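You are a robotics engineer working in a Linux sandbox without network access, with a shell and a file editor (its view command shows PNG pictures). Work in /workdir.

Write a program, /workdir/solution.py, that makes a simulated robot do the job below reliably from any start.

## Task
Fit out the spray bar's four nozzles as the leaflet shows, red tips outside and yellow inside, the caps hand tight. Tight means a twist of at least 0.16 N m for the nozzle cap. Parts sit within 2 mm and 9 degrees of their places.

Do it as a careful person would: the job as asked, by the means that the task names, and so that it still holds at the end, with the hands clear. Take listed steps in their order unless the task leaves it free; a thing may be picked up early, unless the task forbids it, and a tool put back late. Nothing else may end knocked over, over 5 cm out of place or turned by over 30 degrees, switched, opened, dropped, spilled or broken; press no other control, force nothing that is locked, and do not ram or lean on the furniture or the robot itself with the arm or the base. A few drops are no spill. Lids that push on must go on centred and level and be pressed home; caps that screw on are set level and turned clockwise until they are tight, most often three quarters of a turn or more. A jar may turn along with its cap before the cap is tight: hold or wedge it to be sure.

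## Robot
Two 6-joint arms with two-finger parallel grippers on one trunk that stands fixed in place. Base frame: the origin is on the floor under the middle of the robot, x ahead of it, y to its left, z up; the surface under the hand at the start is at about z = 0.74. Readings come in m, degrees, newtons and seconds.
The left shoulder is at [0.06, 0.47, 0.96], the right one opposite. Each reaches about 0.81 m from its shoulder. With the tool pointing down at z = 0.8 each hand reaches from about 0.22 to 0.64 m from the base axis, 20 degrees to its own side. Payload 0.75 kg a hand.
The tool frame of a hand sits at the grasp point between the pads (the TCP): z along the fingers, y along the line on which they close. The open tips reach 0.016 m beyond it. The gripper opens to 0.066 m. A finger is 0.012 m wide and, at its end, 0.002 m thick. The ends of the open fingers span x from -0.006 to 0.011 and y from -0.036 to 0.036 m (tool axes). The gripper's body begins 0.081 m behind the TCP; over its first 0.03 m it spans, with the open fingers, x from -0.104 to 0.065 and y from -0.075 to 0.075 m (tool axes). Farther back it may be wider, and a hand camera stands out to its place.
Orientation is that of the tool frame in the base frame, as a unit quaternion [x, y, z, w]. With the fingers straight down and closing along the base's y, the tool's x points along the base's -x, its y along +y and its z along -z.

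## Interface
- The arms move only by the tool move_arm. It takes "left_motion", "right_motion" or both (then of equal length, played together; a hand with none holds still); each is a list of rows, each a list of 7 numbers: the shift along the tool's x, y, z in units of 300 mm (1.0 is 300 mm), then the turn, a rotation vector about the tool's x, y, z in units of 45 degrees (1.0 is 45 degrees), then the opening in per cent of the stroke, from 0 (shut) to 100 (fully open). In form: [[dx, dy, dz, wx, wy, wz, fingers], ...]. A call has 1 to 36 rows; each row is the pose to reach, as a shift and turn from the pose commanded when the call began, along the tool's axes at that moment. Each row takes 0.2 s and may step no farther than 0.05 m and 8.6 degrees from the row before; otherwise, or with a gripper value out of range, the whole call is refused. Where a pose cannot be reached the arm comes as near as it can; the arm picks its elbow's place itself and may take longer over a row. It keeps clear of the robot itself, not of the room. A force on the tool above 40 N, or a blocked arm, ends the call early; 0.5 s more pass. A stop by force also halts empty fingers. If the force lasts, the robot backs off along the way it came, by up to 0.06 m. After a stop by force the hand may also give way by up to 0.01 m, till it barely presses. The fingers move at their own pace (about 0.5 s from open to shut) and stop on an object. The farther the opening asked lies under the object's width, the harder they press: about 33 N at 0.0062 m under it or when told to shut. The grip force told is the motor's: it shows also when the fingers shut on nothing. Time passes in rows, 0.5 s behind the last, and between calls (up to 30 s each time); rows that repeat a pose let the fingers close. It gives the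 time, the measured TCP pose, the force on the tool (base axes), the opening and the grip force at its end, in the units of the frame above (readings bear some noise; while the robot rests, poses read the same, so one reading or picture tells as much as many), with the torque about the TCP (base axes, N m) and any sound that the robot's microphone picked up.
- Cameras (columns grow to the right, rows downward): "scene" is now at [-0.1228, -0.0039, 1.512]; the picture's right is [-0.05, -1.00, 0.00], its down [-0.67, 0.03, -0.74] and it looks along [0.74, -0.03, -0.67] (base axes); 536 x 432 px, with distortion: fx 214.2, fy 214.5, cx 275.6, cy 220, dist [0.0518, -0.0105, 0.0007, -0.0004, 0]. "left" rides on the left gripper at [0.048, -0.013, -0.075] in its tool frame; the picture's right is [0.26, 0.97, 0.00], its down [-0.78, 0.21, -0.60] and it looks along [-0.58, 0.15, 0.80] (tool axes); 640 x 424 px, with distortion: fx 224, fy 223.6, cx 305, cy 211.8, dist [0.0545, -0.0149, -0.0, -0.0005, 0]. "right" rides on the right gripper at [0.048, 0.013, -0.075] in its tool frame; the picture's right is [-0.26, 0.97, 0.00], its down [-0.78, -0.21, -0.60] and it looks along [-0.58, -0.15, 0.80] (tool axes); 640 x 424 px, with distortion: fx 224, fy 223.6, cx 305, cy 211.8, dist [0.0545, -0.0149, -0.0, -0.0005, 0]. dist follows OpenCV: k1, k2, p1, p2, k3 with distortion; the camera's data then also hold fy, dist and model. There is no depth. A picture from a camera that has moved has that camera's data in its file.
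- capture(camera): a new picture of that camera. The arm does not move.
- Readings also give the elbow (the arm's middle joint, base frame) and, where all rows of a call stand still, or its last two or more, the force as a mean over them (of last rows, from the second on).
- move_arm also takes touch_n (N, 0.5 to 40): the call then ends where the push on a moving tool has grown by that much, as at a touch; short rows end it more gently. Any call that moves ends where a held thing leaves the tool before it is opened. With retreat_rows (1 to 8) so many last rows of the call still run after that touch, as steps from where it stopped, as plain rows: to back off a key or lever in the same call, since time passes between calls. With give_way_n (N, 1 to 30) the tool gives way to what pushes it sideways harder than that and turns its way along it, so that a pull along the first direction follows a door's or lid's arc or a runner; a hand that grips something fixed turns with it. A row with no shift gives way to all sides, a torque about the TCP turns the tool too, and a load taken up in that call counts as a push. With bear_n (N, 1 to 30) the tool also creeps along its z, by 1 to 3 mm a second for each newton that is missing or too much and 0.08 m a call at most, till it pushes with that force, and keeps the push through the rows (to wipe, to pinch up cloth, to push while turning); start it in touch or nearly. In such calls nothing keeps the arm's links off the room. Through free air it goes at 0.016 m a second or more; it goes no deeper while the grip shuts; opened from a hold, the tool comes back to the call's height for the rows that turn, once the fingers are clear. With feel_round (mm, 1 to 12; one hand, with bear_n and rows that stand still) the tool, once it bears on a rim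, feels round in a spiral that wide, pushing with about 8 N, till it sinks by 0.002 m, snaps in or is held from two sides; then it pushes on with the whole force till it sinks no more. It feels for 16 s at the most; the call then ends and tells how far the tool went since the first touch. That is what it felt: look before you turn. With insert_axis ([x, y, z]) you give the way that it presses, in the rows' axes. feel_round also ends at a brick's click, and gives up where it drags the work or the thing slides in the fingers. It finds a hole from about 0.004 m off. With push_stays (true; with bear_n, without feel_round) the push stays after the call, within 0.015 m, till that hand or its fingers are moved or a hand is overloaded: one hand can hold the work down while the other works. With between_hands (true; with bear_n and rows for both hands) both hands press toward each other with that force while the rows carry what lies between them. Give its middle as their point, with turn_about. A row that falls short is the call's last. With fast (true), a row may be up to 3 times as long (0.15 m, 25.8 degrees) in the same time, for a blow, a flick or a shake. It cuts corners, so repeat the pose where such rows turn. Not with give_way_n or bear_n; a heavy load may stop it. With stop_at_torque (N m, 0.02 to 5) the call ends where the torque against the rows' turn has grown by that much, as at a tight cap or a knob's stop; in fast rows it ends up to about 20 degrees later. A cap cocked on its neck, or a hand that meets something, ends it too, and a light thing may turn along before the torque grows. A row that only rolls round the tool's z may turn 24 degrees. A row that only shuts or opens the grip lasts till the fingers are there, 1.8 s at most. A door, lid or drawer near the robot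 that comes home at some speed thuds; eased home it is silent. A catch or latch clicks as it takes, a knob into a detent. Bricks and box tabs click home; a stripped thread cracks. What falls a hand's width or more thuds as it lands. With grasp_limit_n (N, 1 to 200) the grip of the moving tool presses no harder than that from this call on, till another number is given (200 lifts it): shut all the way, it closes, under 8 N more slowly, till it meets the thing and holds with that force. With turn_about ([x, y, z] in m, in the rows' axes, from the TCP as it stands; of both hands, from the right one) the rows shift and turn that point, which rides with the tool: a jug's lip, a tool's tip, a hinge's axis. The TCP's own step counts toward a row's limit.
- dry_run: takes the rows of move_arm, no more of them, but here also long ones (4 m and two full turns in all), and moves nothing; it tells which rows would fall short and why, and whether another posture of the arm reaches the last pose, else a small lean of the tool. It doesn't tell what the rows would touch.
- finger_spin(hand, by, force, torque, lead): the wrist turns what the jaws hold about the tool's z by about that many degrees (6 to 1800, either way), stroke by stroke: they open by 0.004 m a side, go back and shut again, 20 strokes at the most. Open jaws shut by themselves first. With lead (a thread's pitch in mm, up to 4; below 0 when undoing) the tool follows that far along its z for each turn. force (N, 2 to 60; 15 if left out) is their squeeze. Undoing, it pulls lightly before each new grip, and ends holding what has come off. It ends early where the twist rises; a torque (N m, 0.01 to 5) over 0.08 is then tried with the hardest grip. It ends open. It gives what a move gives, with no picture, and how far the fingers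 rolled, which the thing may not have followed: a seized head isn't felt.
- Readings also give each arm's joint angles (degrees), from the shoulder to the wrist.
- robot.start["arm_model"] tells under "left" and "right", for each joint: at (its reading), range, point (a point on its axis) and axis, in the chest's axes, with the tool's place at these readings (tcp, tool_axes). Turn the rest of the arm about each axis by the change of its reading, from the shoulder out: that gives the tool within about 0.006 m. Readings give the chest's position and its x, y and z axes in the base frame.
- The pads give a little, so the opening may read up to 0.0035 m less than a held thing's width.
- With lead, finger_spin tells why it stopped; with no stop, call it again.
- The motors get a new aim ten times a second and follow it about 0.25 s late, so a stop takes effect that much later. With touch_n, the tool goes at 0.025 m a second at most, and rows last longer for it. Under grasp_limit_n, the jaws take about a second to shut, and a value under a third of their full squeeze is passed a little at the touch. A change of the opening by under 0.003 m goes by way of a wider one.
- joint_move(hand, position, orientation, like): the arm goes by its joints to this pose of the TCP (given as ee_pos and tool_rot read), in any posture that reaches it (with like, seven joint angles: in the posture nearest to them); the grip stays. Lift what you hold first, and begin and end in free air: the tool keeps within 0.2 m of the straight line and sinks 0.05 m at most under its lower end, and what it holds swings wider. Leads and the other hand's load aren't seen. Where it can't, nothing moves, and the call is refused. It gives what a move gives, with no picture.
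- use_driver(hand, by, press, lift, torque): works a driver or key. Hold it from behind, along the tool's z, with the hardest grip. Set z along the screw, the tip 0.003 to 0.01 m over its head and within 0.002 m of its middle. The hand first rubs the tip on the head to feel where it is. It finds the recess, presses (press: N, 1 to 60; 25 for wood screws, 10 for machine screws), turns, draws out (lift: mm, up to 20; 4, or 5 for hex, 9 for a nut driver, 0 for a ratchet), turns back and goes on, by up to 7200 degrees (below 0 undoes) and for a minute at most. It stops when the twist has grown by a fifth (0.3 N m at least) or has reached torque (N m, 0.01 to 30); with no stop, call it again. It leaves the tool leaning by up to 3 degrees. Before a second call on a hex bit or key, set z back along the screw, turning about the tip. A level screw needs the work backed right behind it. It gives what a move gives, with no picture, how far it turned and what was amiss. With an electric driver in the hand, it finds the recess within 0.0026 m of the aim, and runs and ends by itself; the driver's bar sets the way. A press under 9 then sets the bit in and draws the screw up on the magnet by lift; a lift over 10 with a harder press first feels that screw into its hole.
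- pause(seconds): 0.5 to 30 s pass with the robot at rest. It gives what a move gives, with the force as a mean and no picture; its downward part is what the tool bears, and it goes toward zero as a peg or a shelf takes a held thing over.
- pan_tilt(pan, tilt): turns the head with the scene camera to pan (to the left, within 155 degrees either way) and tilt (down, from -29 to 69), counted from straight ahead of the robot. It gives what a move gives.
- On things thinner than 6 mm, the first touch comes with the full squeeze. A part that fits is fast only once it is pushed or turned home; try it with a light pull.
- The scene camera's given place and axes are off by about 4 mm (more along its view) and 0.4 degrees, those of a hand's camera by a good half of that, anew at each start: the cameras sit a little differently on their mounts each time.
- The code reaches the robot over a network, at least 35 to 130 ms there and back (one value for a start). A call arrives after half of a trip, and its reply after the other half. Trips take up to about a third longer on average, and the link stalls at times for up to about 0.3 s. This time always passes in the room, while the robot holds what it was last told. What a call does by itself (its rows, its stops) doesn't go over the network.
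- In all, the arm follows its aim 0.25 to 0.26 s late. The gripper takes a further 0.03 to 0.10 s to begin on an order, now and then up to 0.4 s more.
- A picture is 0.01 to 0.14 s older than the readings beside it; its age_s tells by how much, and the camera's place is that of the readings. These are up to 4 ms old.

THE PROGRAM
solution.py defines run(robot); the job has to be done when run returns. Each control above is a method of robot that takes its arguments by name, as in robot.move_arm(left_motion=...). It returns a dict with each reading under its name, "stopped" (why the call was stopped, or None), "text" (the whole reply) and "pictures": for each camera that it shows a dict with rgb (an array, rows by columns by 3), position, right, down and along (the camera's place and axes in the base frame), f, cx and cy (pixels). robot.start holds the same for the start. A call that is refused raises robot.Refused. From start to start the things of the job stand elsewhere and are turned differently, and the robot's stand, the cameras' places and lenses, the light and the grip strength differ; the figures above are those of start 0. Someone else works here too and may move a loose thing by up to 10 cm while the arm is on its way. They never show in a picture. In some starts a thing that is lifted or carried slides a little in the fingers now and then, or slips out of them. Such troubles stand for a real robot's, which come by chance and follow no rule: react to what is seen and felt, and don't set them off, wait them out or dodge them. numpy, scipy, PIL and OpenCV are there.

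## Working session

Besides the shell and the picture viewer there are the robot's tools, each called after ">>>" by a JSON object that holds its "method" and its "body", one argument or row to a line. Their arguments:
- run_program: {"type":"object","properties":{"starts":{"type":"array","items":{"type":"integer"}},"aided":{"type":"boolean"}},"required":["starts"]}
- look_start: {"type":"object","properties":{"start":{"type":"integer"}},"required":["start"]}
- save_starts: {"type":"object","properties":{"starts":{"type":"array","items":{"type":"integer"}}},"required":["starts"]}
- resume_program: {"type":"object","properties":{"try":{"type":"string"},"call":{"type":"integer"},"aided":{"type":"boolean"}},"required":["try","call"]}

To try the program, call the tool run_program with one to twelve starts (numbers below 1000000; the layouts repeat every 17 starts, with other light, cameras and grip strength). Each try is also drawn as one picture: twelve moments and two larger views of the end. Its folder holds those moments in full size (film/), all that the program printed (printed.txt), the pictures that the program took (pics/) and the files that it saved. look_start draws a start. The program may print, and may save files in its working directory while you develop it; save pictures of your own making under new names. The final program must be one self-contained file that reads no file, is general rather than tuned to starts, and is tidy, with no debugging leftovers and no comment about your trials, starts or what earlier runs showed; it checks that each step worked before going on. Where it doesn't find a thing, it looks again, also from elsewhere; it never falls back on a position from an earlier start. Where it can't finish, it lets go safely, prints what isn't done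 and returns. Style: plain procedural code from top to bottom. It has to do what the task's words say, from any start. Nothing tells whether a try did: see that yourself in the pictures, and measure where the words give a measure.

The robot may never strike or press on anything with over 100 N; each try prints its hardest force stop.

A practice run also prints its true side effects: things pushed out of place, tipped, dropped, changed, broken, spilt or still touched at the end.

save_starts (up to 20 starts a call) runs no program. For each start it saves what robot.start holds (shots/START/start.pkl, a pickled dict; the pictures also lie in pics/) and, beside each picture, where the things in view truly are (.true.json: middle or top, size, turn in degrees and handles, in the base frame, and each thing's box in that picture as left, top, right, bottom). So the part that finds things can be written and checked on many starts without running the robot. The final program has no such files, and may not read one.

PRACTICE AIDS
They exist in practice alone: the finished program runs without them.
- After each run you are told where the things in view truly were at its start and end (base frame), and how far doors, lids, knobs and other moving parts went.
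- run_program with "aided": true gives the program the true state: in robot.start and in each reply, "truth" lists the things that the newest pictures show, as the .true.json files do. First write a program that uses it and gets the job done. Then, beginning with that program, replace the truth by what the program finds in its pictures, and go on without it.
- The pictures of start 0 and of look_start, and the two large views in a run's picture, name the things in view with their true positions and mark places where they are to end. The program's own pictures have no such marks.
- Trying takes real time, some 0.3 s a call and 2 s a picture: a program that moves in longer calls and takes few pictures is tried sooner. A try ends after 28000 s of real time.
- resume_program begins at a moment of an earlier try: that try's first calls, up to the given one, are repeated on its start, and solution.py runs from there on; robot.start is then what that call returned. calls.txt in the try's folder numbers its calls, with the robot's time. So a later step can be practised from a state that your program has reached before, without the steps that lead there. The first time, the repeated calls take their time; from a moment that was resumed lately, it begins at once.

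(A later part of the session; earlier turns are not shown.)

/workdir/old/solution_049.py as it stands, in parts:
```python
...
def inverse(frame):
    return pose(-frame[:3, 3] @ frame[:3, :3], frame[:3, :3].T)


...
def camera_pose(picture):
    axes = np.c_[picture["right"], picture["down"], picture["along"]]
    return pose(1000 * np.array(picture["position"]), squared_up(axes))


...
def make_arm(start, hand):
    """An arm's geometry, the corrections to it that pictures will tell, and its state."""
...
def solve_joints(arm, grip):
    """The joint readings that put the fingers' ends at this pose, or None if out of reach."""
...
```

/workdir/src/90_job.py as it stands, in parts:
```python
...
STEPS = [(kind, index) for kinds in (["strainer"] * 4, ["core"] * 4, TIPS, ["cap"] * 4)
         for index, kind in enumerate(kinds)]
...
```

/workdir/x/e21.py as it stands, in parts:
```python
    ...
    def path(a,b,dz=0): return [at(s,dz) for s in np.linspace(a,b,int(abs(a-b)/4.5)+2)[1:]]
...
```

```bash
cd /workdir && sed -n 1,28p solution.py; sed -n 86,206p solution.py; sed -n 522,540p solution.py; sed -n 566,617p solution.py; sed -n 670,683p solution.py; sed -n 1158,1175p solution.py; sed -n 1323,1349p solution.py; cat build.sh; cat > solution.py <<'E'
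def run(robot):
    s = robot.start
    print({k: v for k, v in s.items() if not k.startswith(("left", "chest")) and k not in ("pictures", "truth", "text")})
    print([l for l in s["text"].split("\n") if not l.startswith(("left_", "right_", "chest"))])
E
```

```text
"""Fit out the spray bar: strainers, swirl cores, tips, then caps screwed hand tight.

Things are found by fitting their outlines to the pictures of the hands' cameras; the same
pictures calibrate the arms. Each part is looked at on its neck before the next one is fetched.

Lengths are in mm, joint angles (q) in radians, headings, leans and tilts in degrees, and poses are
4 x 4 matrices in the base frame.
"""
from itertools import product

import cv2
import numpy as np
from scipy.linalg import block_diag
from scipy.spatial import ConvexHull
from scipy.spatial.transform import Rotation

HANDS = ("left", "right")
SIDE = {"left": 1.0, "right": -1.0}
JOINTS = [0, 1, 3, 4, 5, 6]  # the third of the seven readings is no joint
X, Y, Z = np.eye(3)
STROKE = 66.0
FINGERTIP = np.array([3.4, 0.0, 16.0])  # middle of the fingers' ends, in the tool frame
UPPER_ARM, FOREARM, WRIST_TO_TOOL, ELBOW_SET = 305.8, 300.0, 200.0, 0.1958
TABLE_TOP = 740.0
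DECK_FRONT, DECK_TOP = 189.0, 866.0  # the plate that carries the arms, with a margin


# ---------------------------------------------------------------- geometry

# ---------------------------------------------------------------- kinematics

def forward(arm, q):
    """The tool's pose at these joint angles, and its Jacobian."""
    frame, points, axes = np.eye(4), [], []
    for axis, point, change in zip(arm["axes"], arm["points"], q - arm["at"]):
        points.append(apply(frame, point))
        axes.append(frame[:3, :3] @ axis)
        step = rotation(axis * change)
        frame = frame @ pose(point - step @ point, step)
    frame = frame @ arm["tool"]
    axes = np.array(axes)
    return frame, np.vstack([np.cross(axes, frame[:3, 3] - np.array(points)).T, axes.T])


def refine_joints(arm, tool, q):
    """The joint angles close to q that give this tool pose."""
    scale = np.array([1, 1, 1, 200, 200, 200])
    for _ in range(12):
        frame, jacobian = forward(arm, q)
        error = scale * np.r_[tool[:3, 3] - frame[:3, 3],
                              rotation_vector(tool[:3, :3] @ frame[:3, :3].T)]
        if length(error) < 0.01:
            break
        jacobian = jacobian * scale[:, None]
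        q = q + np.linalg.solve(jacobian.T @ jacobian + 40 * np.eye(6), jacobian.T @ error)
    return q


def camera_pose(picture):
    axes = np.c_[picture["right"], picture["down"], picture["along"]]
    return pose(1000 * np.array(picture["position"]), squared_up(axes))


def tool_pose(reply, hand):
    return pose(1000 * np.array(reply[hand + "_ee_pos"]),
                Rotation.from_quat(reply[hand + "_tool_rot"]).as_matrix())


def make_arm(start, hand):
    """An arm's geometry, the corrections to it that pictures will tell, and its state."""
    model = start["arm_model"][hand]
    chest = pose(1000 * np.array(start["chest position"]), np.array(start["chest axes"]).T)
    tool = chest @ pose(1000 * np.array(model["tcp"]), squared_up(np.array(model["tool_axes"]).T))
    at = np.radians(model["at"])[JOINTS]
    arm = {
        "hand": hand, "at": at, "tool": tool,
        "limits": np.radians(model["range"])[JOINTS],
        "points": apply(chest, 1000 * np.array(model["point"])[JOINTS]),
        "axes": unit(np.array(model["axis"])[JOINTS] @ chest[:3, :3].T),
        "camera": inverse(tool @ pose(FINGERTIP)) @ camera_pose(start["pictures"][hand]),
        "base": np.eye(4), "offsets": np.zeros(6), "end": pose(FINGERTIP),
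        "q": at.copy(), "aim": tool_pose(start, hand), "way": np.zeros(6), "sag": 0.0,
        "width": 1000 * start[hand + "_grip_width"], "opening": STROKE, "load": None,
        "twist": 0.0, "aim_known": False, "tried": [],
    }
    arm["signs"] = np.sign(forward(arm, np.zeros(6))[1][3:].sum(axis=0))
    return arm


def grip_pose(arm, q=None):
    """Where the middle between the fingers' ends truly is, with the tool's axes."""
    q = arm["q"] if q is None else q
    return arm["base"] @ forward(arm, q + arm["offsets"])[0] @ arm["end"]


def true_camera(arm, q):
    return grip_pose(arm, q) @ arm["camera"]


def hand_axes(heading, lean):
    """Fingers down and closing level, the camera toward the heading, the tips leaning that way."""
    return turn(Z, heading) @ turn(Y, -lean) @ np.diag([1.0, -1.0, -1.0])


def bearing(arm, point):
    return azimuth(point - arm["points"][1])


def solve_joints(arm, grip):
    """The joint readings that put the fingers' ends at this pose, or None if out of reach."""
    tool = inverse(arm["base"]) @ grip @ inverse(arm["end"])
    wrist = apply(tool, -WRIST_TO_TOOL * Z) - arm["points"][1]
    cosine = (wrist @ wrist - UPPER_ARM ** 2 - FOREARM ** 2) / (2 * UPPER_ARM * FOREARM)
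    if abs(cosine) > 0.99:
        return None
    bend, waist = np.arccos(cosine), np.arctan2(wrist[1], wrist[0])
    shoulder = (np.arctan2(length(wrist[:2]), wrist[2]) - ELBOW_SET
                - np.arctan2(FOREARM * np.sin(bend), UPPER_ARM + FOREARM * cosine))
    rest = (rotation(waist * Z) @ rotation((shoulder + bend + ELBOW_SET) * Y)).T @ tool[:3, :3]
    q = np.array([waist, shoulder, bend + ELBOW_SET, np.arctan2(rest[1, 2], rest[0, 2]),
                  np.arccos(np.clip(rest[2, 2], -1, 1)), np.arctan2(rest[2, 1], -rest[2, 0])])
    return refine_joints(arm, tool, q * arm["signs"]) - arm["offsets"]


def ease(arm, q):
    """Degrees by which a posture keeps from joint limits, a straight elbow and a straight wrist."""
    if q is None:
        return -1.0
    corners = apply(forward(arm, q)[0], np.vstack(HAND_BODY) + FINGERTIP)
    if ((corners[:, 0] < DECK_FRONT) & (corners[:, 2] < DECK_TOP)).any():
        return -1.0
    return float(np.degrees(min((q - arm["limits"][:, 0]).min(), (arm["limits"][:, 1] - q).min(),
                                0.5 * (q[2] - 0.5), q[4] - 0.2, 2.6 - q[2])))


# ---------------------------------------------------------------- shapes
# A shape is a set of convex solids with sample points along their edges. An edge's tone gives the
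# ways in which the (logarithmic) colour may change across it, from the inside to the outside.

TONES = {
    "dark": [(0.33, 0.33, 0.33)] * 2,
    "bright": [(-0.33, -0.33, -0.33)] * 2,
    "green": [(1.0, -1.0, 0.0)] * 2,
    "blue": [(0.6, 0.0, -0.6)] * 2,
    "red": [(-0.6, 0.6, 0.0), (-0.4, 0.0, 0.0)],
    "yellow": [(-0.5, -0.35, 0.55), (-0.1, -0.7, 0.1)],
    "brass": [(-0.3, -0.4, 0.7), (-0.17, -0.25, 0.0)],
    "grey": [(-0.3, 2.2, -0.9), (-1.0, 1.6, -1.5)],
}
BOARD_TO_LEAFLET = 165.0


def take_readings(world, reply):
    for hand, arm in world["arms"].items():
        rough = np.radians(reply[hand + "_joint angles"])[JOINTS]
        arm["q"] = refine_joints(arm, tool_pose(reply, hand), rough)
        arm["width"] = 1000 * reply[hand + "_grip_width"]
        arm["twist"] = reply[hand + "_ft_torque"][2]


def between(start, end, shift_step, turn_step):
    """Evenly spaced poses that lead from one pose to another."""
    shift, swing = end[:3, 3] - start[:3, 3], rotation_vector(end[:3, :3] @ start[:3, :3].T)
    count = int(np.ceil(max(1, length(shift) / shift_step, length(swing) / turn_step)))
    return [pose(start[:3, 3] + part * shift, rotation(part * swing) @ start[:3, :3])
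            for part in np.arange(1, count + 1) / count]


def set_fingers(world, arm, opening, **options):
    send(world, arm, [arm["aim"]], opening, **options)


def lag(arm, q):
    """A joint's aim less its angle, by friction and sag; it depends on the way it last turned."""
    reach = length((apply(forward(arm, q)[0], -WRIST_TO_TOOL * Z) - arm["points"][1])[:2])
    friction = np.array([0.12, 0.0018 * reach, 0.43, 0.17, 0.17, 0.17])
    sag = np.array([0, 0.33 + friction[1] + arm["sag"], 0.45, 0, 0.05, 0])
    return np.radians(arm["way"] * friction - sag)


def drive(world, arm, path, opening=None, sinking=False, **options):
    """Take the arm through these joint angles, each aim leading by the joint's lag."""
    if any(q is None for q in path):
        raise RuntimeError(f"a pose is out of the {arm['hand']} arm's reach")
    aims = []
    for previous, q in zip([arm["q"], *path], path):
        arm["way"] = np.clip(0.7 * arm["way"] + 1500 * (q - previous), -1, 1)
        arm["way"][1] = 1 if sinking else arm["way"][1]
        aims.append(forward(arm, q + lag(arm, q))[0])
    return send(world, arm, aims, opening, **options)


def steering(arm, point):
    """Turns of shoulder and wrist that shift a point of the hand by 1 mm along each axis."""
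    tool, jacobian = forward(arm, arm["q"] + arm["offsets"])
    lever = apply(tool @ arm["end"], point) - tool[:3, 3]
    rows = np.vstack([jacobian[:3] + np.cross(jacobian[3:].T, lever).T, jacobian[5]])
    turns = np.zeros((6, 3))
    turns[[1, 3, 4, 5]] = np.linalg.inv(rows[:, [1, 3, 4, 5]])[:, :3]
    return turns.T


def nudge(world, arm, point, shifts):
    """Take a point of the hand through small shifts. The shoulder, which sticks, never rises."""
    turns = steering(arm, point)
    steps = np.asarray(shifts) @ turns
    steps -= np.outer(np.minimum(steps[:, 1], 0) / turns[2, 1], turns[2])
    drive(world, arm, list(arm["q"] + steps), sinking=steps[-1, 1] > 0.0003)


def straight_path(arm, start, end, pace):
    """Joint angles along the straight way between two poses of the fingers' ends."""
    path = [solve_joints(arm, grip) for grip in between(start, end, pace, 0.08)]
    return [q for q in path if q is not None] or [arm["q"]]


def glide(world, arm, grip, opening=None, pace=15.0):
    drive(world, arm, straight_path(arm, grip_pose(arm), grip, pace), opening)


def settle(world, arm, goal, point=np.zeros(3), tolerance=1.0):
    """Bring a point of the hand down to the goal in small steps; gives the error that is left."""
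    for tries_left in range(5, -1, -1):
        error = goal - apply(grip_pose(arm), point)
        if arm["way"][1] > 0.95:
            lead = refine_joints(arm, arm["aim"], arm["q"]) - arm["q"] - lag(arm, arm["q"])
            arm["sag"] = np.clip(arm["sag"] - np.degrees(lead[1]), -0.4, 0.5)
        if not tries_left or (length(error[:2]) < tolerance and error[2] > -1):
            return error
        overshoot = np.clip(0.7 - 0.15 * error[2], 0.7, 2.3)
        count = 1 + int(length(error) / 3)
        nudge(world, arm, point, np.outer(np.arange(1, count + 1) / count, error + overshoot * Z))


def neck_top(world, index):
    return (world["bar"] @ NECKS[index])[:3, 3]


def neck_heading(world, arm, index, lean):
    """The ease and heading of the best posture over a neck, with the camera on top."""
    top = neck_top(world, index)
    headings = bearing(arm, top) + np.array([-35, -25, -15, 15, 25, 35])
    return max((reach_ease(arm, pose(top + 3 * Z, hand_axes(heading, lean)) @ pose(2 * X)), heading)
               for heading in headings)


def fitting_leans(world, arm, kind, index):
    """The leans with which this arm may take an upright part so as to fit it on this neck."""
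    return [lean for lean in (24, 32, 37, 41)
            if neck_heading(world, arm, index, lean + SLANT[kind])[0] > 3]


def hover(world, arm, index):
    """Hold the part just over a neck; gives the point to aim at and the part's foot in the fingers.

    A cap is held a little short, since the hand yields forward when it is pressed down.
    """
    kind, held = arm["load"]
    lean = np.degrees(np.arctan2(held[0, 2], -held[2, 2])) + SLANT[kind]
    room, heading = neck_heading(world, arm, index, lean)
    if room < 1 or lean < 5:
        return None, None
    axes, foot = hand_axes(heading, lean), apply(held, -half_height(kind) * Z)
    travel(world, arm, pose(neck_top(world, index) + 20 * Z - axes @ foot, axes))
    for height in (9, 3.5):
        view = sight(world, arm)
        held = in_hand(arm, view)
        if angle_between(held[:3, 2], arm["load"][1][:3, 2]) > 12:
            arm["load"] = kind, held
            return None, None
        hide_load(arm, view, held)
        top = apply(view["to_arm"], neck_in(world, view, index))
        top -= 0.9 * (kind == "cap") * turn(Z, heading) @ X
        foot = apply(held, -half_height(kind) * Z)
        settle(world, arm, top + height * Z, foot, height / 3.5)
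    arm["load"] = kind, held
    return top, foot


#!/bin/bash
# build.sh [experiment.py | final]
cd /workdir
if [ "$1" = final ]; then cat src/*.py | grep -v '#dev$' > solution.py; else cat src/*.py $1 > solution.py; fi
python3 -m py_compile solution.py && rm -rf __pycache__
```

>>> {"method": "resume_program", "body": {
  "try": "050_start4002",
  "call": 238
}}

```text
start 4002: the program ran to its end; ended at 460 s after 0 calls; force stops 0; side effects: bar core1 is still touched; picture: runs/053_start4002/film.png
truly, at the start (base frame, m): nozzle strainer middle [0.48, 0.346, 0.752], turned 98.0 degrees; swirl core middle [0.42, 0.011, 0.758], turned 33.0 degrees; red spray tip middle [0.37, -0.09, 0.761], turned 18.0 degrees; nozzle strainer middle [0.371, 0.149, 0.766], turned 126.0 degrees; nozzle strainer middle [0.398, 0.309, 0.766], turned 160.0 degrees; swirl core middle [0.544, 0.326, 0.758], turned -88.0 degrees; yellow spray tip middle [0.384, -0.026, 0.761], turned -114.0 degrees; nozzle strainer middle [0.532, 0.193, 0.766], turned 164.0 degrees; swirl core middle [0.338, 0.232, 0.744], turned 26.0 degrees; red spray tip middle [0.375, 0.085, 0.761], turned 48.0 degrees; nozzle cap middle [0.515, -0.334, 0.749], turned -174.0 degrees; nozzle cap middle [0.579, -0.209, 0.763], turned -114.0 degrees; nozzle cap middle [0.435, -0.059, 0.763], turned -154.0 degrees; nozzle cap middle [0.418, -0.286, 0.763], turned 91.0 degrees; blue spray tip middle [0.49, -0.05, 0.761], turned -90.0 degrees; blue spray tip middle [0.49, -0.234, 0.761], turned -90.0 degrees
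truly, at the end (base frame, m): swirl core middle [0.586, -0.031, 0.847], turned 9.0 degrees; swirl core middle [0.58, 0.055, 0.8], turned 177.0 degrees; red spray tip middle [0.375, 0.085, 0.761], turned 48.0 degrees; nozzle cap middle [0.515, -0.334, 0.749], turned -174.0 degrees; nozzle cap middle [0.579, -0.209, 0.763], turned -114.0 degrees; nozzle cap middle [0.435, -0.059, 0.763], turned -154.0 degrees; nozzle cap middle [0.418, -0.286, 0.763], turned 91.0 degrees; spray bar pipe middle [0.595, 0.01, 0.781], turned -90.0 degrees; spray bar board middle [0.505, 0.01, 0.752], turned -90.0 degrees; spray bar leaflet middle [0.774, -0.008, 0.873], turned -91.0 degrees
{'stopped': None, 'time': 459.6, 'right_ee_pos': [0.5813, -0.0272, 0.8658], 'right_tool_rot': [0.855, 0.466, 0.207, -0.09], 'right_wrist_force': [-10.2, -8.0, 6.2], 'right_ft_torque': [-0.11, 0.07, 0.03], 'right_grip_width': 0.0137, 'right_grasp_force': 19.4, 'right_joint angles': [38.6, 66.1, 0.0, 20.4, 6.4, 68.0, 160.3], 'right_elbow': [0.2929, -0.2841, 1.0271], "right joints allow a turn about the tool's z of": [10.0, -330.0], 'head pan, tilt': [2.6, 44.9], 'arm_model': {'left': {'at': [39.86, 4.04, 0.0, 86.53, -0.03, 90.35, 39.65], 'range': [[-175.0, 175.0], [-104.0, 70.0], [0.0, 0.0], [2.0, 178.0], [-175.0, 175.0], [-105.0, 126.0], [-175.0, 175.0]], 'point': [[0.06, 0.47, -0.048], [0.06, 0.47, 0.0], [0.06, 0.47, 0.0], [0.1218, 0.4184, 0.2951], [0.2753, 0.2902, 0.2931], [0.3521, 0.2261, 0.2921], [0.3508, 0.2272, 0.1873]], 'axis': [[0.0, 0.0, -1.0], [0.6409, 0.7676, 0.0], [0.0, 0.0, 0.0], [0.6409, 0.7676, 0.0], [-0.7676, 0.6409, 0.01], [0.6409, 0.7676, 0.0005], [0.0121, -0.0107, 0.9999]], 'slides': [False, False, False, False, False, False, False], 'tcp': [0.3498, 0.2283, 0.0923], 'tool_axes': [[-0.9999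, 0.0028, 0.0113], [0.003, 0.9999, 0.0107], [-0.0113, 0.0107, -0.9999]]}, 'right': {'at': [53.15, 22.04, 0.0, 69.91, 0.04, 88.98, 52.83], 'range': [[-175.0, 175.0], [-104.0, 70.0], [0.0, 0.0], [2.0, 178.0], [-175.0, 175.0], [-105.0, 126.0], [-175.0, 175.0]], 'point': [[0.06, -0.47, -0.0481], [0.06, -0.47, 0.0], [0.06, -0.47, 0.0], [0.1606, -0.3358, 0.2557], [0.2805, -0.1758, 0.249], [0.3405, -0.0959, 0.2456], [0.3394, -0.0972, 0.1408]], 'axis': [[0.0, 0.0, 1.0], [-0.8002, 0.5998, 0.0], [0.0, 0.0, 0.0], [-0.8002, 0.5998, 0.0], [0.5994, 0.7997, -0.0339], [-0.8002, 0.5998, 0.0007], [-0.0103, -0.0126, -0.9999]], 'slides': [False, False, False, False, False, False, False], 'tcp': [0.3385, -0.0984, 0.0458], 'tool_axes': [[-0.9999, -0.0047, 0.0095], [-0.0048, 0.9999, -0.0125], [-0.0095, -0.0126, -0.9999]]}}}
['time: 459.6', "right joints allow a turn about the tool's z of: [10.0, -330.0]", 'head pan, tilt: [2.6, 44.9]']
```

>>> {"method": "resume_program", "body": {
  "try": "050_start4002",
  "call": 237
}}

```text
start 4002: the program ran to its end; ended at 455 s after 0 calls; force stops 0; side effects: bar core1 is still touched; bar core1 does not stay where it was left; picture: runs/054_start4002/film.png
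truly, at the start (base frame, m): nozzle strainer middle [0.48, 0.346, 0.752], turned 98.0 degrees; swirl core middle [0.42, 0.011, 0.758], turned 33.0 degrees; red spray tip middle [0.37, -0.09, 0.761], turned 18.0 degrees; nozzle strainer middle [0.371, 0.149, 0.766], turned 126.0 degrees; nozzle strainer middle [0.398, 0.309, 0.766], turned 160.0 degrees; swirl core middle [0.544, 0.326, 0.758], turned -88.0 degrees; yellow spray tip middle [0.384, -0.026, 0.761], turned -114.0 degrees; nozzle strainer middle [0.532, 0.193, 0.766], turned 164.0 degrees; swirl core middle [0.338, 0.232, 0.744], turned 26.0 degrees; red spray tip middle [0.375, 0.085, 0.761], turned 48.0 degrees; nozzle cap middle [0.515, -0.334, 0.749], turned -174.0 degrees; nozzle cap middle [0.579, -0.209, 0.763], turned -114.0 degrees; nozzle cap middle [0.435, -0.059, 0.763], turned -154.0 degrees; nozzle cap middle [0.418, -0.286, 0.763], turned 91.0 degrees; blue spray tip middle [0.49, -0.05, 0.761], turned -90.0 degrees; blue spray tip middle [0.49, -0.234, 0.761], turned -90.0 degrees
truly, at the end (base frame, m): nozzle strainer middle [0.581, 0.146, 0.784], turned -138.0 degrees; swirl core middle [0.42, 0.011, 0.758], turned 33.0 degrees; red spray tip middle [0.37, -0.09, 0.761], turned 18.0 degrees; nozzle strainer middle [0.581, -0.124, 0.784], turned 121.0 degrees; swirl core middle [0.583, -0.033, 0.813], turned 8.0 degrees; nozzle strainer middle [0.581, 0.056, 0.784], turned 27.0 degrees; swirl core middle [0.581, 0.146, 0.8], turned -24.0 degrees; yellow spray tip middle [0.384, -0.026, 0.761], turned -114.0 degrees; nozzle strainer middle [0.581, -0.034, 0.784], turned -118.0 degrees; swirl core middle [0.581, 0.055, 0.8], turned 177.0 degrees; red spray tip middle [0.375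, 0.085, 0.761], turned 48.0 degrees; nozzle cap middle [0.515, -0.334, 0.749], turned -174.0 degrees; nozzle cap middle [0.579, -0.209, 0.763], turned -114.0 degrees; nozzle cap middle [0.435, -0.059, 0.763], turned -154.0 degrees; nozzle cap middle [0.418, -0.286, 0.763], turned 91.0 degrees; spray bar pipe middle [0.596, 0.01, 0.781], turned -90.0 degrees
truly, parts that move: service kit box left front ear turns from 90 (shut) to 0 (open) degrees: -0 at the start, -0 to -0 on the way, -0 at the end
{'stopped': None, 'time': 455.4, 'right_ee_pos': [0.5777, -0.0304, 0.8321], 'right_tool_rot': [0.859, 0.467, 0.19, -0.087], 'right_wrist_force': [1.8, 1.3, 3.7], 'right_ft_torque': [-0.1, 0.08, 0.02], 'right_grip_width': 0.0137, 'right_grasp_force': 19.1, 'right_joint angles': [38.6, 67.3, 0.0, 23.9, 6.5, 65.4, 159.9], 'right_elbow': [0.2939, -0.2831, 1.0211], "right joints allow a turn about the tool's z of": [10.0, -330.0], 'head pan, tilt': [2.6, 44.9], 'arm_model': {'left': {'at': [39.86, 4.04, 0.0, 86.53, -0.03, 90.35, 39.65], 'range': [[-175.0, 175.0], [-104.0, 70.0], [0.0, 0.0], [2.0, 178.0], [-175.0, 175.0], [-105.0, 126.0], [-175.0, 175.0]], 'point': [[0.06, 0.47, -0.048], [0.06, 0.47, 0.0], [0.06, 0.47, 0.0], [0.1218, 0.4184, 0.2951], [0.2753, 0.2902, 0.2931], [0.3521, 0.2261, 0.2921], [0.3508, 0.2272, 0.1873]], 'axis': [[0.0, 0.0, -1.0], [0.6409, 0.7676, 0.0], [0.0, 0.0, 0.0], [0.6409, 0.7676, 0.0], [-0.7676, 0.6409, 0.01], [0.6409, 0.7676, 0.0005], [0.0121, -0.0107, 0.9999]], 'slides': [False, False, False, False, False, False, False], 'tcp': [0.3498, 0.2283, 0.0923], 'tool_axes': [[-0.9999, 0.0028, 0.0113], [0.003, 0.9999, 0.0107], [-0.0113, 0.0107, -0.9999]]}, 'right': {'at': [53.15, 22.04, 0.0, 69.91, 0.04, 88.98, 52.83], 'range': [[-175.0, 175.0], [-104.0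, 70.0], [0.0, 0.0], [2.0, 178.0], [-175.0, 175.0], [-105.0, 126.0], [-175.0, 175.0]], 'point': [[0.06, -0.47, -0.0481], [0.06, -0.47, 0.0], [0.06, -0.47, 0.0], [0.1606, -0.3358, 0.2557], [0.2805, -0.1758, 0.249], [0.3405, -0.0959, 0.2456], [0.3394, -0.0972, 0.1408]], 'axis': [[0.0, 0.0, 1.0], [-0.8002, 0.5998, 0.0], [0.0, 0.0, 0.0], [-0.8002, 0.5998, 0.0], [0.5994, 0.7997, -0.0339], [-0.8002, 0.5998, 0.0007], [-0.0103, -0.0126, -0.9999]], 'slides': [False, False, False, False, False, False, False], 'tcp': [0.3385, -0.0984, 0.0458], 'tool_axes': [[-0.9999, -0.0047, 0.0095], [-0.0048, 0.9999, -0.0125], [-0.0095, -0.0126, -0.9999]]}}}
['time: 455.4', "right joints allow a turn about the tool's z of: [10.0, -330.0]", 'head pan, tilt: [2.6, 44.9]']
```

```bash
cd /workdir && cp old/solution_049.py solution.py && cmp solution.py runs/050_start4002/solution.py && echo restored
```

```text
restored
```

```bash
cd /workdir && grep -n "CLEAR_HEIGHT =" solution.py; sed -n 1091,1095p solution.py; sed -n 804,825p solution.py; ls shots | head -30; cat > t61.py <<'E'
# joint angles behind every hand picture
import sys,glob,json,os,pickle,numpy as np,importlib.util
sp=importlib.util.spec_from_file_location('S','old/solution_049.py'); S=importlib.util.module_from_spec(sp); sp.loader.exec_module(S)
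st=pickle.load(open(sorted(glob.glob('shots/*/start.pkl'))[0],'rb'))
arms={h:S.make_arm(st,h) for h in S.HANDS}
rows=[]
for d in sorted(sum([glob.glob(f'runs/{r}_*') for r in sys.argv[1:]],[])):
    for f in sorted(glob.glob(d+'/pics/*.json'),key=lambda f:int(os.path.basename(f).split('_')[0])):
        if 'scene' in f: continue
        h='left' if 'left' in os.path.basename(f) else 'right'; a=arms[h]
        c=json.load(open(f)); g=S.camera_pose(c)@S.inverse(a['camera'])
        q=S.solve_joints(a,g)
        if q is None: print('none',f); continue
        rows.append((d[5:],os.path.basename(f),*np.degrees(q).round(1),*g[:3,3].round(0)))
pickle.dump(rows,open('v/rows.pkl','wb'))
print(len(rows))
for r in sorted(rows,key=lambda r:r[4])[:25]: print(*r)
print()
for r in sorted(rows,key=lambda r:-r[3])[:25]: print(*r)
print()
for r in rows:
    if r[0]=='050_start4002' and int(r[1].split('_')[0]) in (152,154,167,266,267,372,374,465,467,734,736,851,856): print(*r)
E
ls -d runs/04[0-9]* | cut -c6-8 | uniq -c; python3 t61.py 045 046 049 050
```

```text
521:CLEAR_HEIGHT = TABLE_TOP + 112
def reach_ease(arm, grip):
    """The ease of a pose and of the way straight down to it."""
    return min(ease(arm, solve_joints(arm, end)) for end in (grip, raised(grip)))


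def place_camera(world, view):
    """Correct the camera's pose by the edges of the board and the bar."""
    state = np.zeros(6)
    for reach in (6, 3, 2):
        eye = view["camera"][:3, 3]
        matches = [match_edges(view, BOARD, world["board"], reach),
                   match_edges(view, BAR, world["bar"], reach)]
        match = joined(matches)
        step = robust_step(-twist_rows(match, eye), match["offset"], 0.3 * match["clear"], state,
                           [1.2] * 3 + [0.004] * 3, reach / 3)
        state += step
        view["camera"] = pose(eye + step[:3], rotation(step[3:]) @ view["camera"][:3, :3])


def sight(world, arm):
    """A picture placed by the board and the bar, with the way from it to the arm's reckoning."""
    view = look(world, arm)
    place_camera(world, view)
    view["to_arm"] = true_camera(arm, view["q"]) @ inverse(view["camera"])
    return view


0
1
10
11
12
13
14
15
16
17
18
19
2
20
200
201
202
203
204
205
206
207
208
209
21
210
211
212
213
214
      8 040
     12 041
      7 042
     12 043
     12 044
      1 045
      1 046
     10 047
      1 048
     12 049
4135
049_start3016 152_left.json 41.8 65.2 29.0 12.7 47.1 155.2 583.0 -46.0 847.0
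049_start3016 150_left.json 41.8 64.2 29.5 13.5 47.9 155.7 580.0 -47.0 856.0
049_start3016 163_left.json 41.3 63.6 29.9 14.1 47.2 155.3 585.0 -44.0 861.0
049_start3016 165_left.json 41.3 64.8 29.9 14.6 46.3 155.0 585.0 -45.0 849.0
050_start4002 154_left.json 47.7 64.1 31.8 -14.5 45.9 -156.7 581.0 -44.0 844.0
050_start4002 152_left.json 47.7 63.1 32.0 -13.6 47.1 -157.5 578.0 -43.0 852.0
050_start4002 266_right.json 38.7 62.3 32.5 6.3 61.6 159.9 578.0 -27.0 827.0
050_start4002 267_right.json 38.7 62.3 32.5 6.3 61.7 159.9 578.0 -27.0 826.0
049_start3017 161_left.json 46.5 62.8 33.2 15.4 45.7 152.8 531.0 -88.0 851.0
049_start3017 163_left.json 46.5 63.6 34.0 15.5 44.5 152.6 531.0 -87.0 839.0
050_start3024 148_left.json 48.0 62.4 34.3 12.8 43.5 153.7 525.0 -97.0 851.0
050_start3025 393_left.json 40.0 62.0 34.3 7.9 53.9 162.1 581.0 -0.0 831.0
049_start3016 285_right.json 38.6 61.0 34.5 6.3 60.6 159.8 578.0 -28.0 829.0
049_start3020 526_left.json 38.0 62.0 34.5 11.9 55.3 157.0 585.0 11.0 830.0
050_start3025 591_left.json 40.1 60.3 34.5 7.7 55.8 162.6 578.0 1.0 848.0
049_start3016 386_right.json 38.7 60.9 34.6 6.5 59.8 159.6 579.0 -26.0 831.0
049_start3020 524_left.json 38.0 61.2 34.6 11.9 56.0 157.0 584.0 12.0 838.0
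049_start3015 152_left.json 53.4 62.5 34.8 -18.0 44.2 -157.1 532.0 -87.0 848.0
050_start3025 396_left.json 39.9 62.7 34.8 8.5 52.6 161.7 581.0 -1.0 822.0
049_start3016 388_right.json 38.7 61.4 34.9 6.8 58.2 159.1 581.0 -23.0 826.0
049_start3009 000_right.json 57.8 45.8 35.0 0.1 100.2 57.5 349.0 -5.0 959.0
050_start3025 232_left.json 40.0 61.9 35.0 8.0 53.2 162.1 581.0 0.0 829.0
050_start4001 153_left.json 46.1 62.8 35.1 17.1 43.3 149.3 533.0 -87.0 843.0
050_start4001 674_left.json 54.4 63.7 35.1 -36.0 65.7 66.9 533.0 5.0 821.0
050_start3025 234_left.json 40.0 62.6 35.2 8.0 52.7 162.1 581.0 1.0 820.0

050_start3023 279_right.json 57.6 65.7 39.3 18.3 88.5 53.8 289.0 23.0 753.0
049_start3016 152_left.json 41.8 65.2 29.0 12.7 47.1 155.2 583.0 -46.0 847.0
049_start3009 576_left.json 54.4 64.8 44.4 -10.5 29.5 -165.5 498.0 -109.0 778.0
049_start3016 165_left.json 41.3 64.8 29.9 14.6 46.3 155.0 585.0 -45.0 849.0
049_start3019 331_right.json 68.8 64.4 44.9 -26.2 91.4 -48.2 335.0 -31.0 757.0
049_start3016 150_left.json 41.8 64.2 29.5 13.5 47.9 155.7 580.0 -47.0 856.0
050_start4002 154_left.json 47.7 64.1 31.8 -14.5 45.9 -156.7 581.0 -44.0 844.0
050_start4001 674_left.json 54.4 63.7 35.1 -36.0 65.7 66.9 533.0 5.0 821.0
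049_start3016 163_left.json 41.3 63.6 29.9 14.1 47.2 155.3 585.0 -44.0 861.0
049_start3017 163_left.json 46.5 63.6 34.0 15.5 44.5 152.6 531.0 -87.0 839.0
050_start3023 277_right.json 57.8 63.6 40.1 18.5 89.7 54.7 287.0 23.0 771.0
049_start3015 156_left.json 53.4 63.4 35.7 -18.8 42.4 -156.0 533.0 -87.0 834.0
050_start3024 152_left.json 48.0 63.2 35.3 12.5 42.4 153.8 524.0 -95.0 836.0
050_start4002 152_left.json 47.7 63.1 32.0 -13.6 47.1 -157.5 578.0 -43.0 852.0
049_start3015 681_left.json 54.8 63.0 35.7 -36.6 65.7 67.3 531.0 3.0 826.0
050_start4001 156_left.json 46.1 63.0 36.3 17.6 41.6 148.7 534.0 -87.0 837.0
050_start4001 733_left.json 54.5 63.0 36.3 -36.3 65.8 67.0 531.0 7.0 821.0
049_start3017 161_left.json 46.5 62.8 33.2 15.4 45.7 152.8 531.0 -88.0 851.0
050_start4001 153_left.json 46.1 62.8 35.1 17.1 43.3 149.3 533.0 -87.0 843.0
050_start3025 396_left.json 39.9 62.7 34.8 8.5 52.6 161.7 581.0 -1.0 822.0
049_start3009 574_left.json 54.4 62.6 45.1 -9.9 30.9 -166.0 498.0 -108.0 796.0
050_start3025 234_left.json 40.0 62.6 35.2 8.0 52.7 162.1 581.0 1.0 820.0
049_start3015 152_left.json 53.4 62.5 34.8 -18.0 44.2 -157.1 532.0 -87.0 848.0
050_start3023 589_left.json 54.1 62.5 36.6 -35.6 65.3 72.7 533.0 7.0 824.0
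050_start4003 622_left.json 54.9 62.5 36.4 -37.3 65.2 70.9 531.0 1.0 829.0

050_start4002 152_left.json 47.7 63.1 32.0 -13.6 47.1 -157.5 578.0 -43.0 852.0
050_start4002 154_left.json 47.7 64.1 31.8 -14.5 45.9 -156.7 581.0 -44.0 844.0
050_start4002 167_right.json 37.8 49.5 55.4 12.7 42.9 153.3 573.0 -29.0 855.0
050_start4002 266_right.json 38.7 62.3 32.5 6.3 61.6 159.9 578.0 -27.0 827.0
050_start4002 267_right.json 38.7 62.3 32.5 6.3 61.7 159.9 578.0 -27.0 826.0
050_start4002 372_right.json 38.8 59.5 38.6 6.6 57.6 158.7 574.0 -28.0 825.0
050_start4002 374_right.json 38.8 59.5 38.6 6.6 56.5 158.7 577.0 -26.0 826.0
050_start4002 465_right.json 39.0 59.8 35.6 6.8 59.5 159.2 575.0 -22.0 838.0
050_start4002 467_right.json 39.0 60.8 35.6 6.1 58.6 158.7 578.0 -23.0 828.0
050_start4002 734_right.json 37.8 51.9 53.9 12.5 42.0 153.2 577.0 -27.0 839.0
050_start4002 736_right.json 37.8 52.6 54.4 13.3 41.4 152.5 575.0 -27.0 829.0
050_start4002 851_right.json 29.7 41.9 73.2 23.2 37.4 133.0 575.0 -115.0 836.0
050_start4002 856_right.json 29.7 42.6 73.3 22.5 36.2 132.6 577.0 -117.0 830.0
```

```bash
cd /workdir && python3 t61.py 043 044 049 050 >/dev/null; cat > t62.py <<'E'
import pickle,numpy as np,collections
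rows=pickle.load(open('v/rows.pkl','rb'))
reach=lambda e:np.sqrt(305.8**2+300**2+2*305.8*300*np.cos(np.radians(e)-0.1958))
out=[]
for a,b in zip(rows,rows[1:]):
    if a[0]!=b[0] or a[1].split('_')[1]!=b[1].split('_')[1]: continue
    n=int(b[1].split('_')[0])-int(a[1].split('_')[0])-1
    if not(1<=n<=5) or np.hypot(a[8]-b[8],a[9]-b[9])>12 or not(-20<b[10]-a[10]<1) or not(812<b[10]<862): continue
    out.append((a[0],a[1],n,a[4],b[4],round(b[4]-a[4],1),round((reach(b[4])-reach(a[4]))/n,2),round(b[2]-a[2],1)))
print(len(out)); d=np.array([o[6] for o in out]); print(np.percentile(d,[0,1,5,25,50,75,95,99,100]))
for o in sorted(out,key=lambda o:-abs(o[6]))[:15]: print(*o)
print()
for o in out:
    if o[0].endswith('4002'): print(*o)
print()
for o in sorted(out,key=lambda o:o[3])[:30]: print(*o)
E
python3 t62.py; grep -n "#dev" src/*.py | head -40
```

```text
750
[-2.51   -1.1255 -0.78   -0.32   -0.09    0.      0.33    0.63    1.61  ]
049_start3018 188_right.json 1 45.0 46.6 1.6 -2.51 0.1
043_start1012 780_right.json 1 72.8 73.4 0.6 -1.63 0.0
049_start3014 174_right.json 1 44.0 42.9 -1.1 1.61 -0.1
049_start3020 406_right.json 1 50.7 51.4 0.7 -1.26 0.0
044_start2011 127_left.json 2 55.9 57.1 1.2 -1.22 0.0
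050_start3025 285_right.json 1 55.3 55.9 0.6 -1.2 0.0
043_start1012 286_right.json 1 64.1 64.6 0.5 -1.18 0.0
050_start3022 684_right.json 1 53.9 54.5 0.6 -1.16 0.0
049_start3016 650_right.json 1 53.5 54.1 0.6 -1.15 0.0
050_start4005 845_right.json 1 73.4 73.8 0.4 -1.1 -0.1
049_start3011 966_right.json 1 73.0 73.4 0.4 -1.09 0.1
049_start3019 358_right.json 1 72.2 72.6 0.4 -1.08 -0.1
049_start3015 406_right.json 1 39.8 40.6 0.8 -1.06 0.0
049_start3009 583_left.json 1 93.3 93.6 0.3 -1.04 0.0
050_start3021 403_right.json 1 69.5 69.9 0.4 -1.03 0.0

050_start4002 095_left.json 3 73.4 73.6 0.2 -0.18 0.0
050_start4002 121_left.json 2 60.5 60.4 -0.1 0.11 0.0
050_start4002 152_left.json 1 32.0 31.8 -0.2 0.19 0.0
050_start4002 180_right.json 1 73.3 73.3 0.0 0.0 0.0
050_start4002 210_left.json 1 68.9 69.2 0.3 -0.77 0.0
050_start4002 238_left.json 1 47.7 47.2 -0.5 0.82 0.0
050_start4002 396_right.json 1 67.2 67.2 0.0 0.0 0.0
050_start4002 418_left.json 1 69.6 69.8 0.2 -0.52 0.0
050_start4002 440_left.json 1 45.6 45.4 -0.2 0.31 0.0
050_start4002 465_right.json 1 35.6 35.6 0.0 0.0 0.0
050_start4002 489_right.json 1 65.6 65.6 0.0 0.0 0.0
050_start4002 515_left.json 2 75.0 75.3 0.3 -0.42 0.0
050_start4002 629_left.json 2 62.1 62.5 0.4 -0.46 -0.1
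050_start4002 734_right.json 1 53.9 54.4 0.5 -0.97 0.0
050_start4002 851_right.json 4 73.2 73.3 0.1 -0.07 0.0

043_start1010 153_left.json 1 28.9 28.9 0.0 0.0 0.0
049_start3016 150_left.json 1 29.5 29.0 -0.5 0.41 0.0
049_start3016 163_left.json 1 29.9 29.9 0.0 0.0 0.0
050_start4002 152_left.json 1 32.0 31.8 -0.2 0.19 0.0
043_start1011 162_left.json 2 33.1 32.7 -0.4 0.2 0.0
049_start3017 161_left.json 1 33.2 34.0 0.8 -0.82 0.0
044_start2012 152_left.json 1 33.4 33.0 -0.4 0.4 0.0
044_start1019 233_left.json 2 33.7 33.4 -0.3 0.15 0.0
044_start1016 268_right.json 2 33.8 33.7 -0.1 0.05 0.0
044_start2021 461_right.json 3 33.9 34.1 0.2 -0.07 0.0
043_start1009 156_left.json 1 34.0 34.7 0.7 -0.74 0.0
044_start1016 383_right.json 2 34.1 34.4 0.3 -0.16 0.0
050_start3024 148_left.json 3 34.3 35.3 1.0 -0.36 0.0
050_start3025 393_left.json 2 34.3 34.8 0.5 -0.27 -0.1
049_start3016 285_right.json 2 34.5 35.4 0.9 -0.49 0.0
049_start3016 386_right.json 1 34.6 34.9 0.3 -0.32 0.0
049_start3020 524_left.json 1 34.6 34.5 -0.1 0.11 0.0
044_start2016 470_right.json 1 34.7 34.7 0.0 0.0 0.0
043_start1005 167_left.json 2 34.8 34.9 0.1 -0.05 0.0
044_start1019 393_left.json 2 34.8 35.1 0.3 -0.16 -0.1
049_start3015 152_left.json 3 34.8 35.7 0.9 -0.33 0.0
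043_start1010 369_right.json 1 34.9 34.5 -0.4 0.43 0.0
050_start3025 232_left.json 1 35.0 35.2 0.2 -0.22 0.0
050_start4001 153_left.json 2 35.1 36.3 1.2 -0.67 0.0
050_start4002 465_right.json 1 35.6 35.6 0.0 0.0 0.0
049_start3016 178_left.json 2 36.1 37.6 1.5 -0.88 0.0
050_start4003 396_right.json 2 36.3 36.5 0.2 -0.12 0.0
043_start1010 254_right.json 2 36.4 36.8 0.4 -0.23 0.0
044_start1018 154_left.json 1 36.4 36.2 -0.2 0.23 0.0
043_start1012 232_left.json 5 36.5 36.6 0.1 -0.02 0.0
src/05_dev.py:1:import os, pickle, time  #dev
src/05_dev.py:2:LOG = []  #dev
src/05_dev.py:3:def note(*words):  #dev
src/05_dev.py:4:    with np.printoptions(precision=2, suppress=True, linewidth=200):  #dev
src/05_dev.py:5:        print(*[round(float(w), 2) if isinstance(w, (float, np.floating)) else w for w in words], flush=True, **({"file": open("notes.txt", "a")} if "/runs/" in os.getcwd() else {}))  #dev
src/05_dev.py:6:def trace(world, arm, kind, reply, view=None, **more):  #dev
src/05_dev.py:7:    world["calls"] = world.get("calls", 0) + 1  #dev
src/05_dev.py:8:    world["time"] = reply.get("time", world.get("time"))  #dev
src/05_dev.py:9:    entry = dict(kind=kind, call=world["calls"], hand=arm["hand"], reply={k: v for k, v in reply.items() if k != "pictures"}, **{k: np.copy(arm[k]) for k in ("q", "aim", "way", "width")}, **more)  #dev
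src/05_dev.py:10:    if view is not None:  #dev
src/05_dev.py:11:        world["shots"] = view["n"] = entry["n"] = world.get("shots", 0) + 1  #dev
src/05_dev.py:12:        entry["view"] = {k: v for k, v in view.items() if k not in ("smooth", "free")}  #dev
src/05_dev.py:13:    LOG.append(entry)  #dev
src/05_dev.py:14:    with open("log.pkl", "ab") as f: pickle.dump(entry, f)  #dev
src/05_dev.py:15:def keep(world, name):  #dev
src/05_dev.py:16:    pickle.dump({k: v for k, v in world.items() if k != "robot"}, open(name + ".pkl", "wb"))  #dev
src/05_dev.py:17:def true(near, radius=14):  #dev
src/05_dev.py:18:    found = [t for t in LOG[-1]["reply"].get("truth", []) if "spray bar" not in t["name"] and length(np.array(t.get("centre", [9, 9])[:2]) * 1000 - near[:2]) < radius]  #dev
src/05_dev.py:19:    return "T:" + ";".join("%s %d,%d,%d t%d y%d" % (t["name"].replace("nozzle ", "").replace("swirl ", "")[:3], *np.rint(np.array(t["centre"]) * 1000), t["tilt"], t["yaw"]) for t in found)  #dev
src/40_motion.py:35:        trace(world, arm, "move", reply, options=options)  #dev
src/40_motion.py:38:            note("HINDRANCE", hindrance, reply.get(hindrance))  #dev
src/40_motion.py:132:    before = grip_pose(arm)  #dev
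src/40_motion.py:134:    trace(world, arm, "joint", reply); note("reset", arm["hand"], (grip_pose(arm) - before)[:3, 3])  #dev
src/40_motion.py:164:            world["settles"] = 5 - tries_left  #dev
src/50_looking.py:26:    trace(world, arm, "look", reply, view=view)  #dev
src/50_looking.py:33:    world["calls"] += 1  #dev
src/50_looking.py:47:    note("board", score, board[:3, 3], board[1, 0])  #dev
src/50_looking.py:62:    note("fingers", arm["hand"], place[:3, 3], score)  #dev
src/50_looking.py:108:    note("calibration", (state * (([1] * 3 + [57.3] * 9 + [1] * 3 + [57.3] * 3) * 2 + [1, 1, 57.3])).round(1), agreement(match, 2).mean(), agreement(match, .7).mean())  #dev
src/50_looking.py:125:    view["fit"] = state * [1, 1, 1, 57.3, 57.3, 57.3], agreement(match).sum()  #dev
src/60_finding.py:159:    note("parts", *["%s %.2f t%d" % (p["kind"][:3], p["score"], tilt_of(p["place"])) for p in world["parts"]])  #dev
src/60_finding.py:188:    note("  inspect", part["kind"], [v["n"] for v in views], part["score"], part["place"][:3, 3], "tilt", tilt_of(part["place"]), azimuth(part["place"][:3, 2]), true(centre))  #dev
src/80_handling.py:20:    note("  refit", view["n"], score, part["place"][:3, 3] - place[:3, 3])  #dev
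src/80_handling.py:37:    note("  in hand", view["n"], score, (found - held)[:3, 3], "turn", np.degrees(np.cross(held[:3, 2], found[:3, 2]))[1], true((grip_pose(arm) @ held)[:3, 3]))  #dev
src/80_handling.py:62:        was = true(part["place"][:3, 3])  #dev
src/80_handling.py:64:        note("  pick", arm["hand"], kind, np.round(grasp), "err", error, world["settles"], was)  #dev
src/80_handling.py:72:    note("  closed", arm["width"])  #dev
src/80_handling.py:97:    note("  set down", part["place"][:3, 3], "tilt", tilt_of(place), "gap", gap, error)  #dev
src/80_handling.py:104:    note("  neck", view["n"], view["fit"][0], "bar", on_board(world, world["bar"][:3, 3])[:2], len(match["offset"]), share_seen(match))  #dev
src/80_handling.py:142:        note("   top", top, "foot", foot, "err", top + height * Z - apply(grip_pose(arm), foot), world["settles"])  #dev
```

```bash
cd /workdir && cat > x55.py <<'E'

del STEPS[7:]
E
./build.sh x55.py
```

```text
(no output)
```

>>> {"method": "run_program", "body": {
  "starts": [4002],
  "aided": true
}}

```text
start 4002: the program ran to its end; ended at 449 s after 251 calls; force stops 0; side effects: none; picture: runs/055_start4002/film.png
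truly, at the start (base frame, m): nozzle strainer middle [0.48, 0.346, 0.752], turned 98.0 degrees; swirl core middle [0.42, 0.011, 0.758], turned 33.0 degrees; red spray tip middle [0.37, -0.09, 0.761], turned 18.0 degrees; nozzle strainer middle [0.371, 0.149, 0.766], turned 126.0 degrees; nozzle strainer middle [0.398, 0.309, 0.766], turned 160.0 degrees; swirl core middle [0.544, 0.326, 0.758], turned -88.0 degrees; yellow spray tip middle [0.384, -0.026, 0.761], turned -114.0 degrees; nozzle strainer middle [0.532, 0.193, 0.766], turned 164.0 degrees; swirl core middle [0.338, 0.232, 0.744], turned 26.0 degrees; red spray tip middle [0.375, 0.085, 0.761], turned 48.0 degrees; nozzle cap middle [0.515, -0.334, 0.749], turned -174.0 degrees; nozzle cap middle [0.579, -0.209, 0.763], turned -114.0 degrees; nozzle cap middle [0.435, -0.059, 0.763], turned -154.0 degrees; nozzle cap middle [0.418, -0.286, 0.763], turned 91.0 degrees; blue spray tip middle [0.49, -0.05, 0.761], turned -90.0 degrees; blue spray tip middle [0.49, -0.234, 0.761], turned -90.0 degrees
truly, at the end (base frame, m): swirl core middle [0.58, 0.054, 0.8], turned 1.0 degrees; swirl core middle [0.58, 0.144, 0.8], turned 33.0 degrees; yellow spray tip middle [0.384, -0.026, 0.761], turned -114.0 degrees; swirl core middle [0.338, 0.232, 0.744], turned 26.0 degrees; red spray tip middle [0.375, 0.085, 0.761], turned 48.0 degrees; nozzle cap middle [0.515, -0.334, 0.749], turned -174.0 degrees; nozzle cap middle [0.579, -0.209, 0.763], turned -114.0 degrees; nozzle cap middle [0.435, -0.059, 0.763], turned -154.0 degrees; nozzle cap middle [0.418, -0.286, 0.763], turned 91.0 degrees; spark plug packet middle [0.48, -0.475, 0.75], turned -6.0 degrees; service kit box left front ear middle [0.426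, -0.58, 0.741], turned to -0.0 degrees (shut 90.0, open 0.0); service kit box left side middle [0.513, -0.58, 0.741], turned to 0.0 degrees (shut 90.0, open 0.0); service kit box inner wall middle [0.375, -0.7, 0.741], turned to -0.0 degrees (shut 90.0, open 0.0); service kit box wall top middle [0.401, -0.7, 0.741], turned to -0.0 degrees (shut 90.0, open 0.0); service kit box front wall middle [0.428, -0.7, 0.741], turned to -0.0 degrees (shut 90.0, open 0.0); fuel filter packet middle [0.6, -0.475, 0.75], turned -85.0 degrees
truly, parts that move: service kit box left front ear turns from 90 (shut) to 0 (open) degrees: -0 at the start, -0 to -0 on the way, -0 at the end; service kit box left side turns from 90 (shut) to 0 (open) degrees: 0 at the start, 0 to 0 on the way, 0 at the end; service kit box inner wall turns from 90 (shut) to 0 (open) degrees: -0 at the start, -0 to -0 on the way, -0 at the end; service kit box wall top turns from 90 (shut) to 0 (open) degrees: -0 at the start, -0 to -0 on the way, -0 at the end; service kit box front wall turns from 90 (shut) to 0 (open) degrees: -0 at the start, -0 to -0 on the way, -0 at the end
All four nozzles are fitted out, and their caps are tight.
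```

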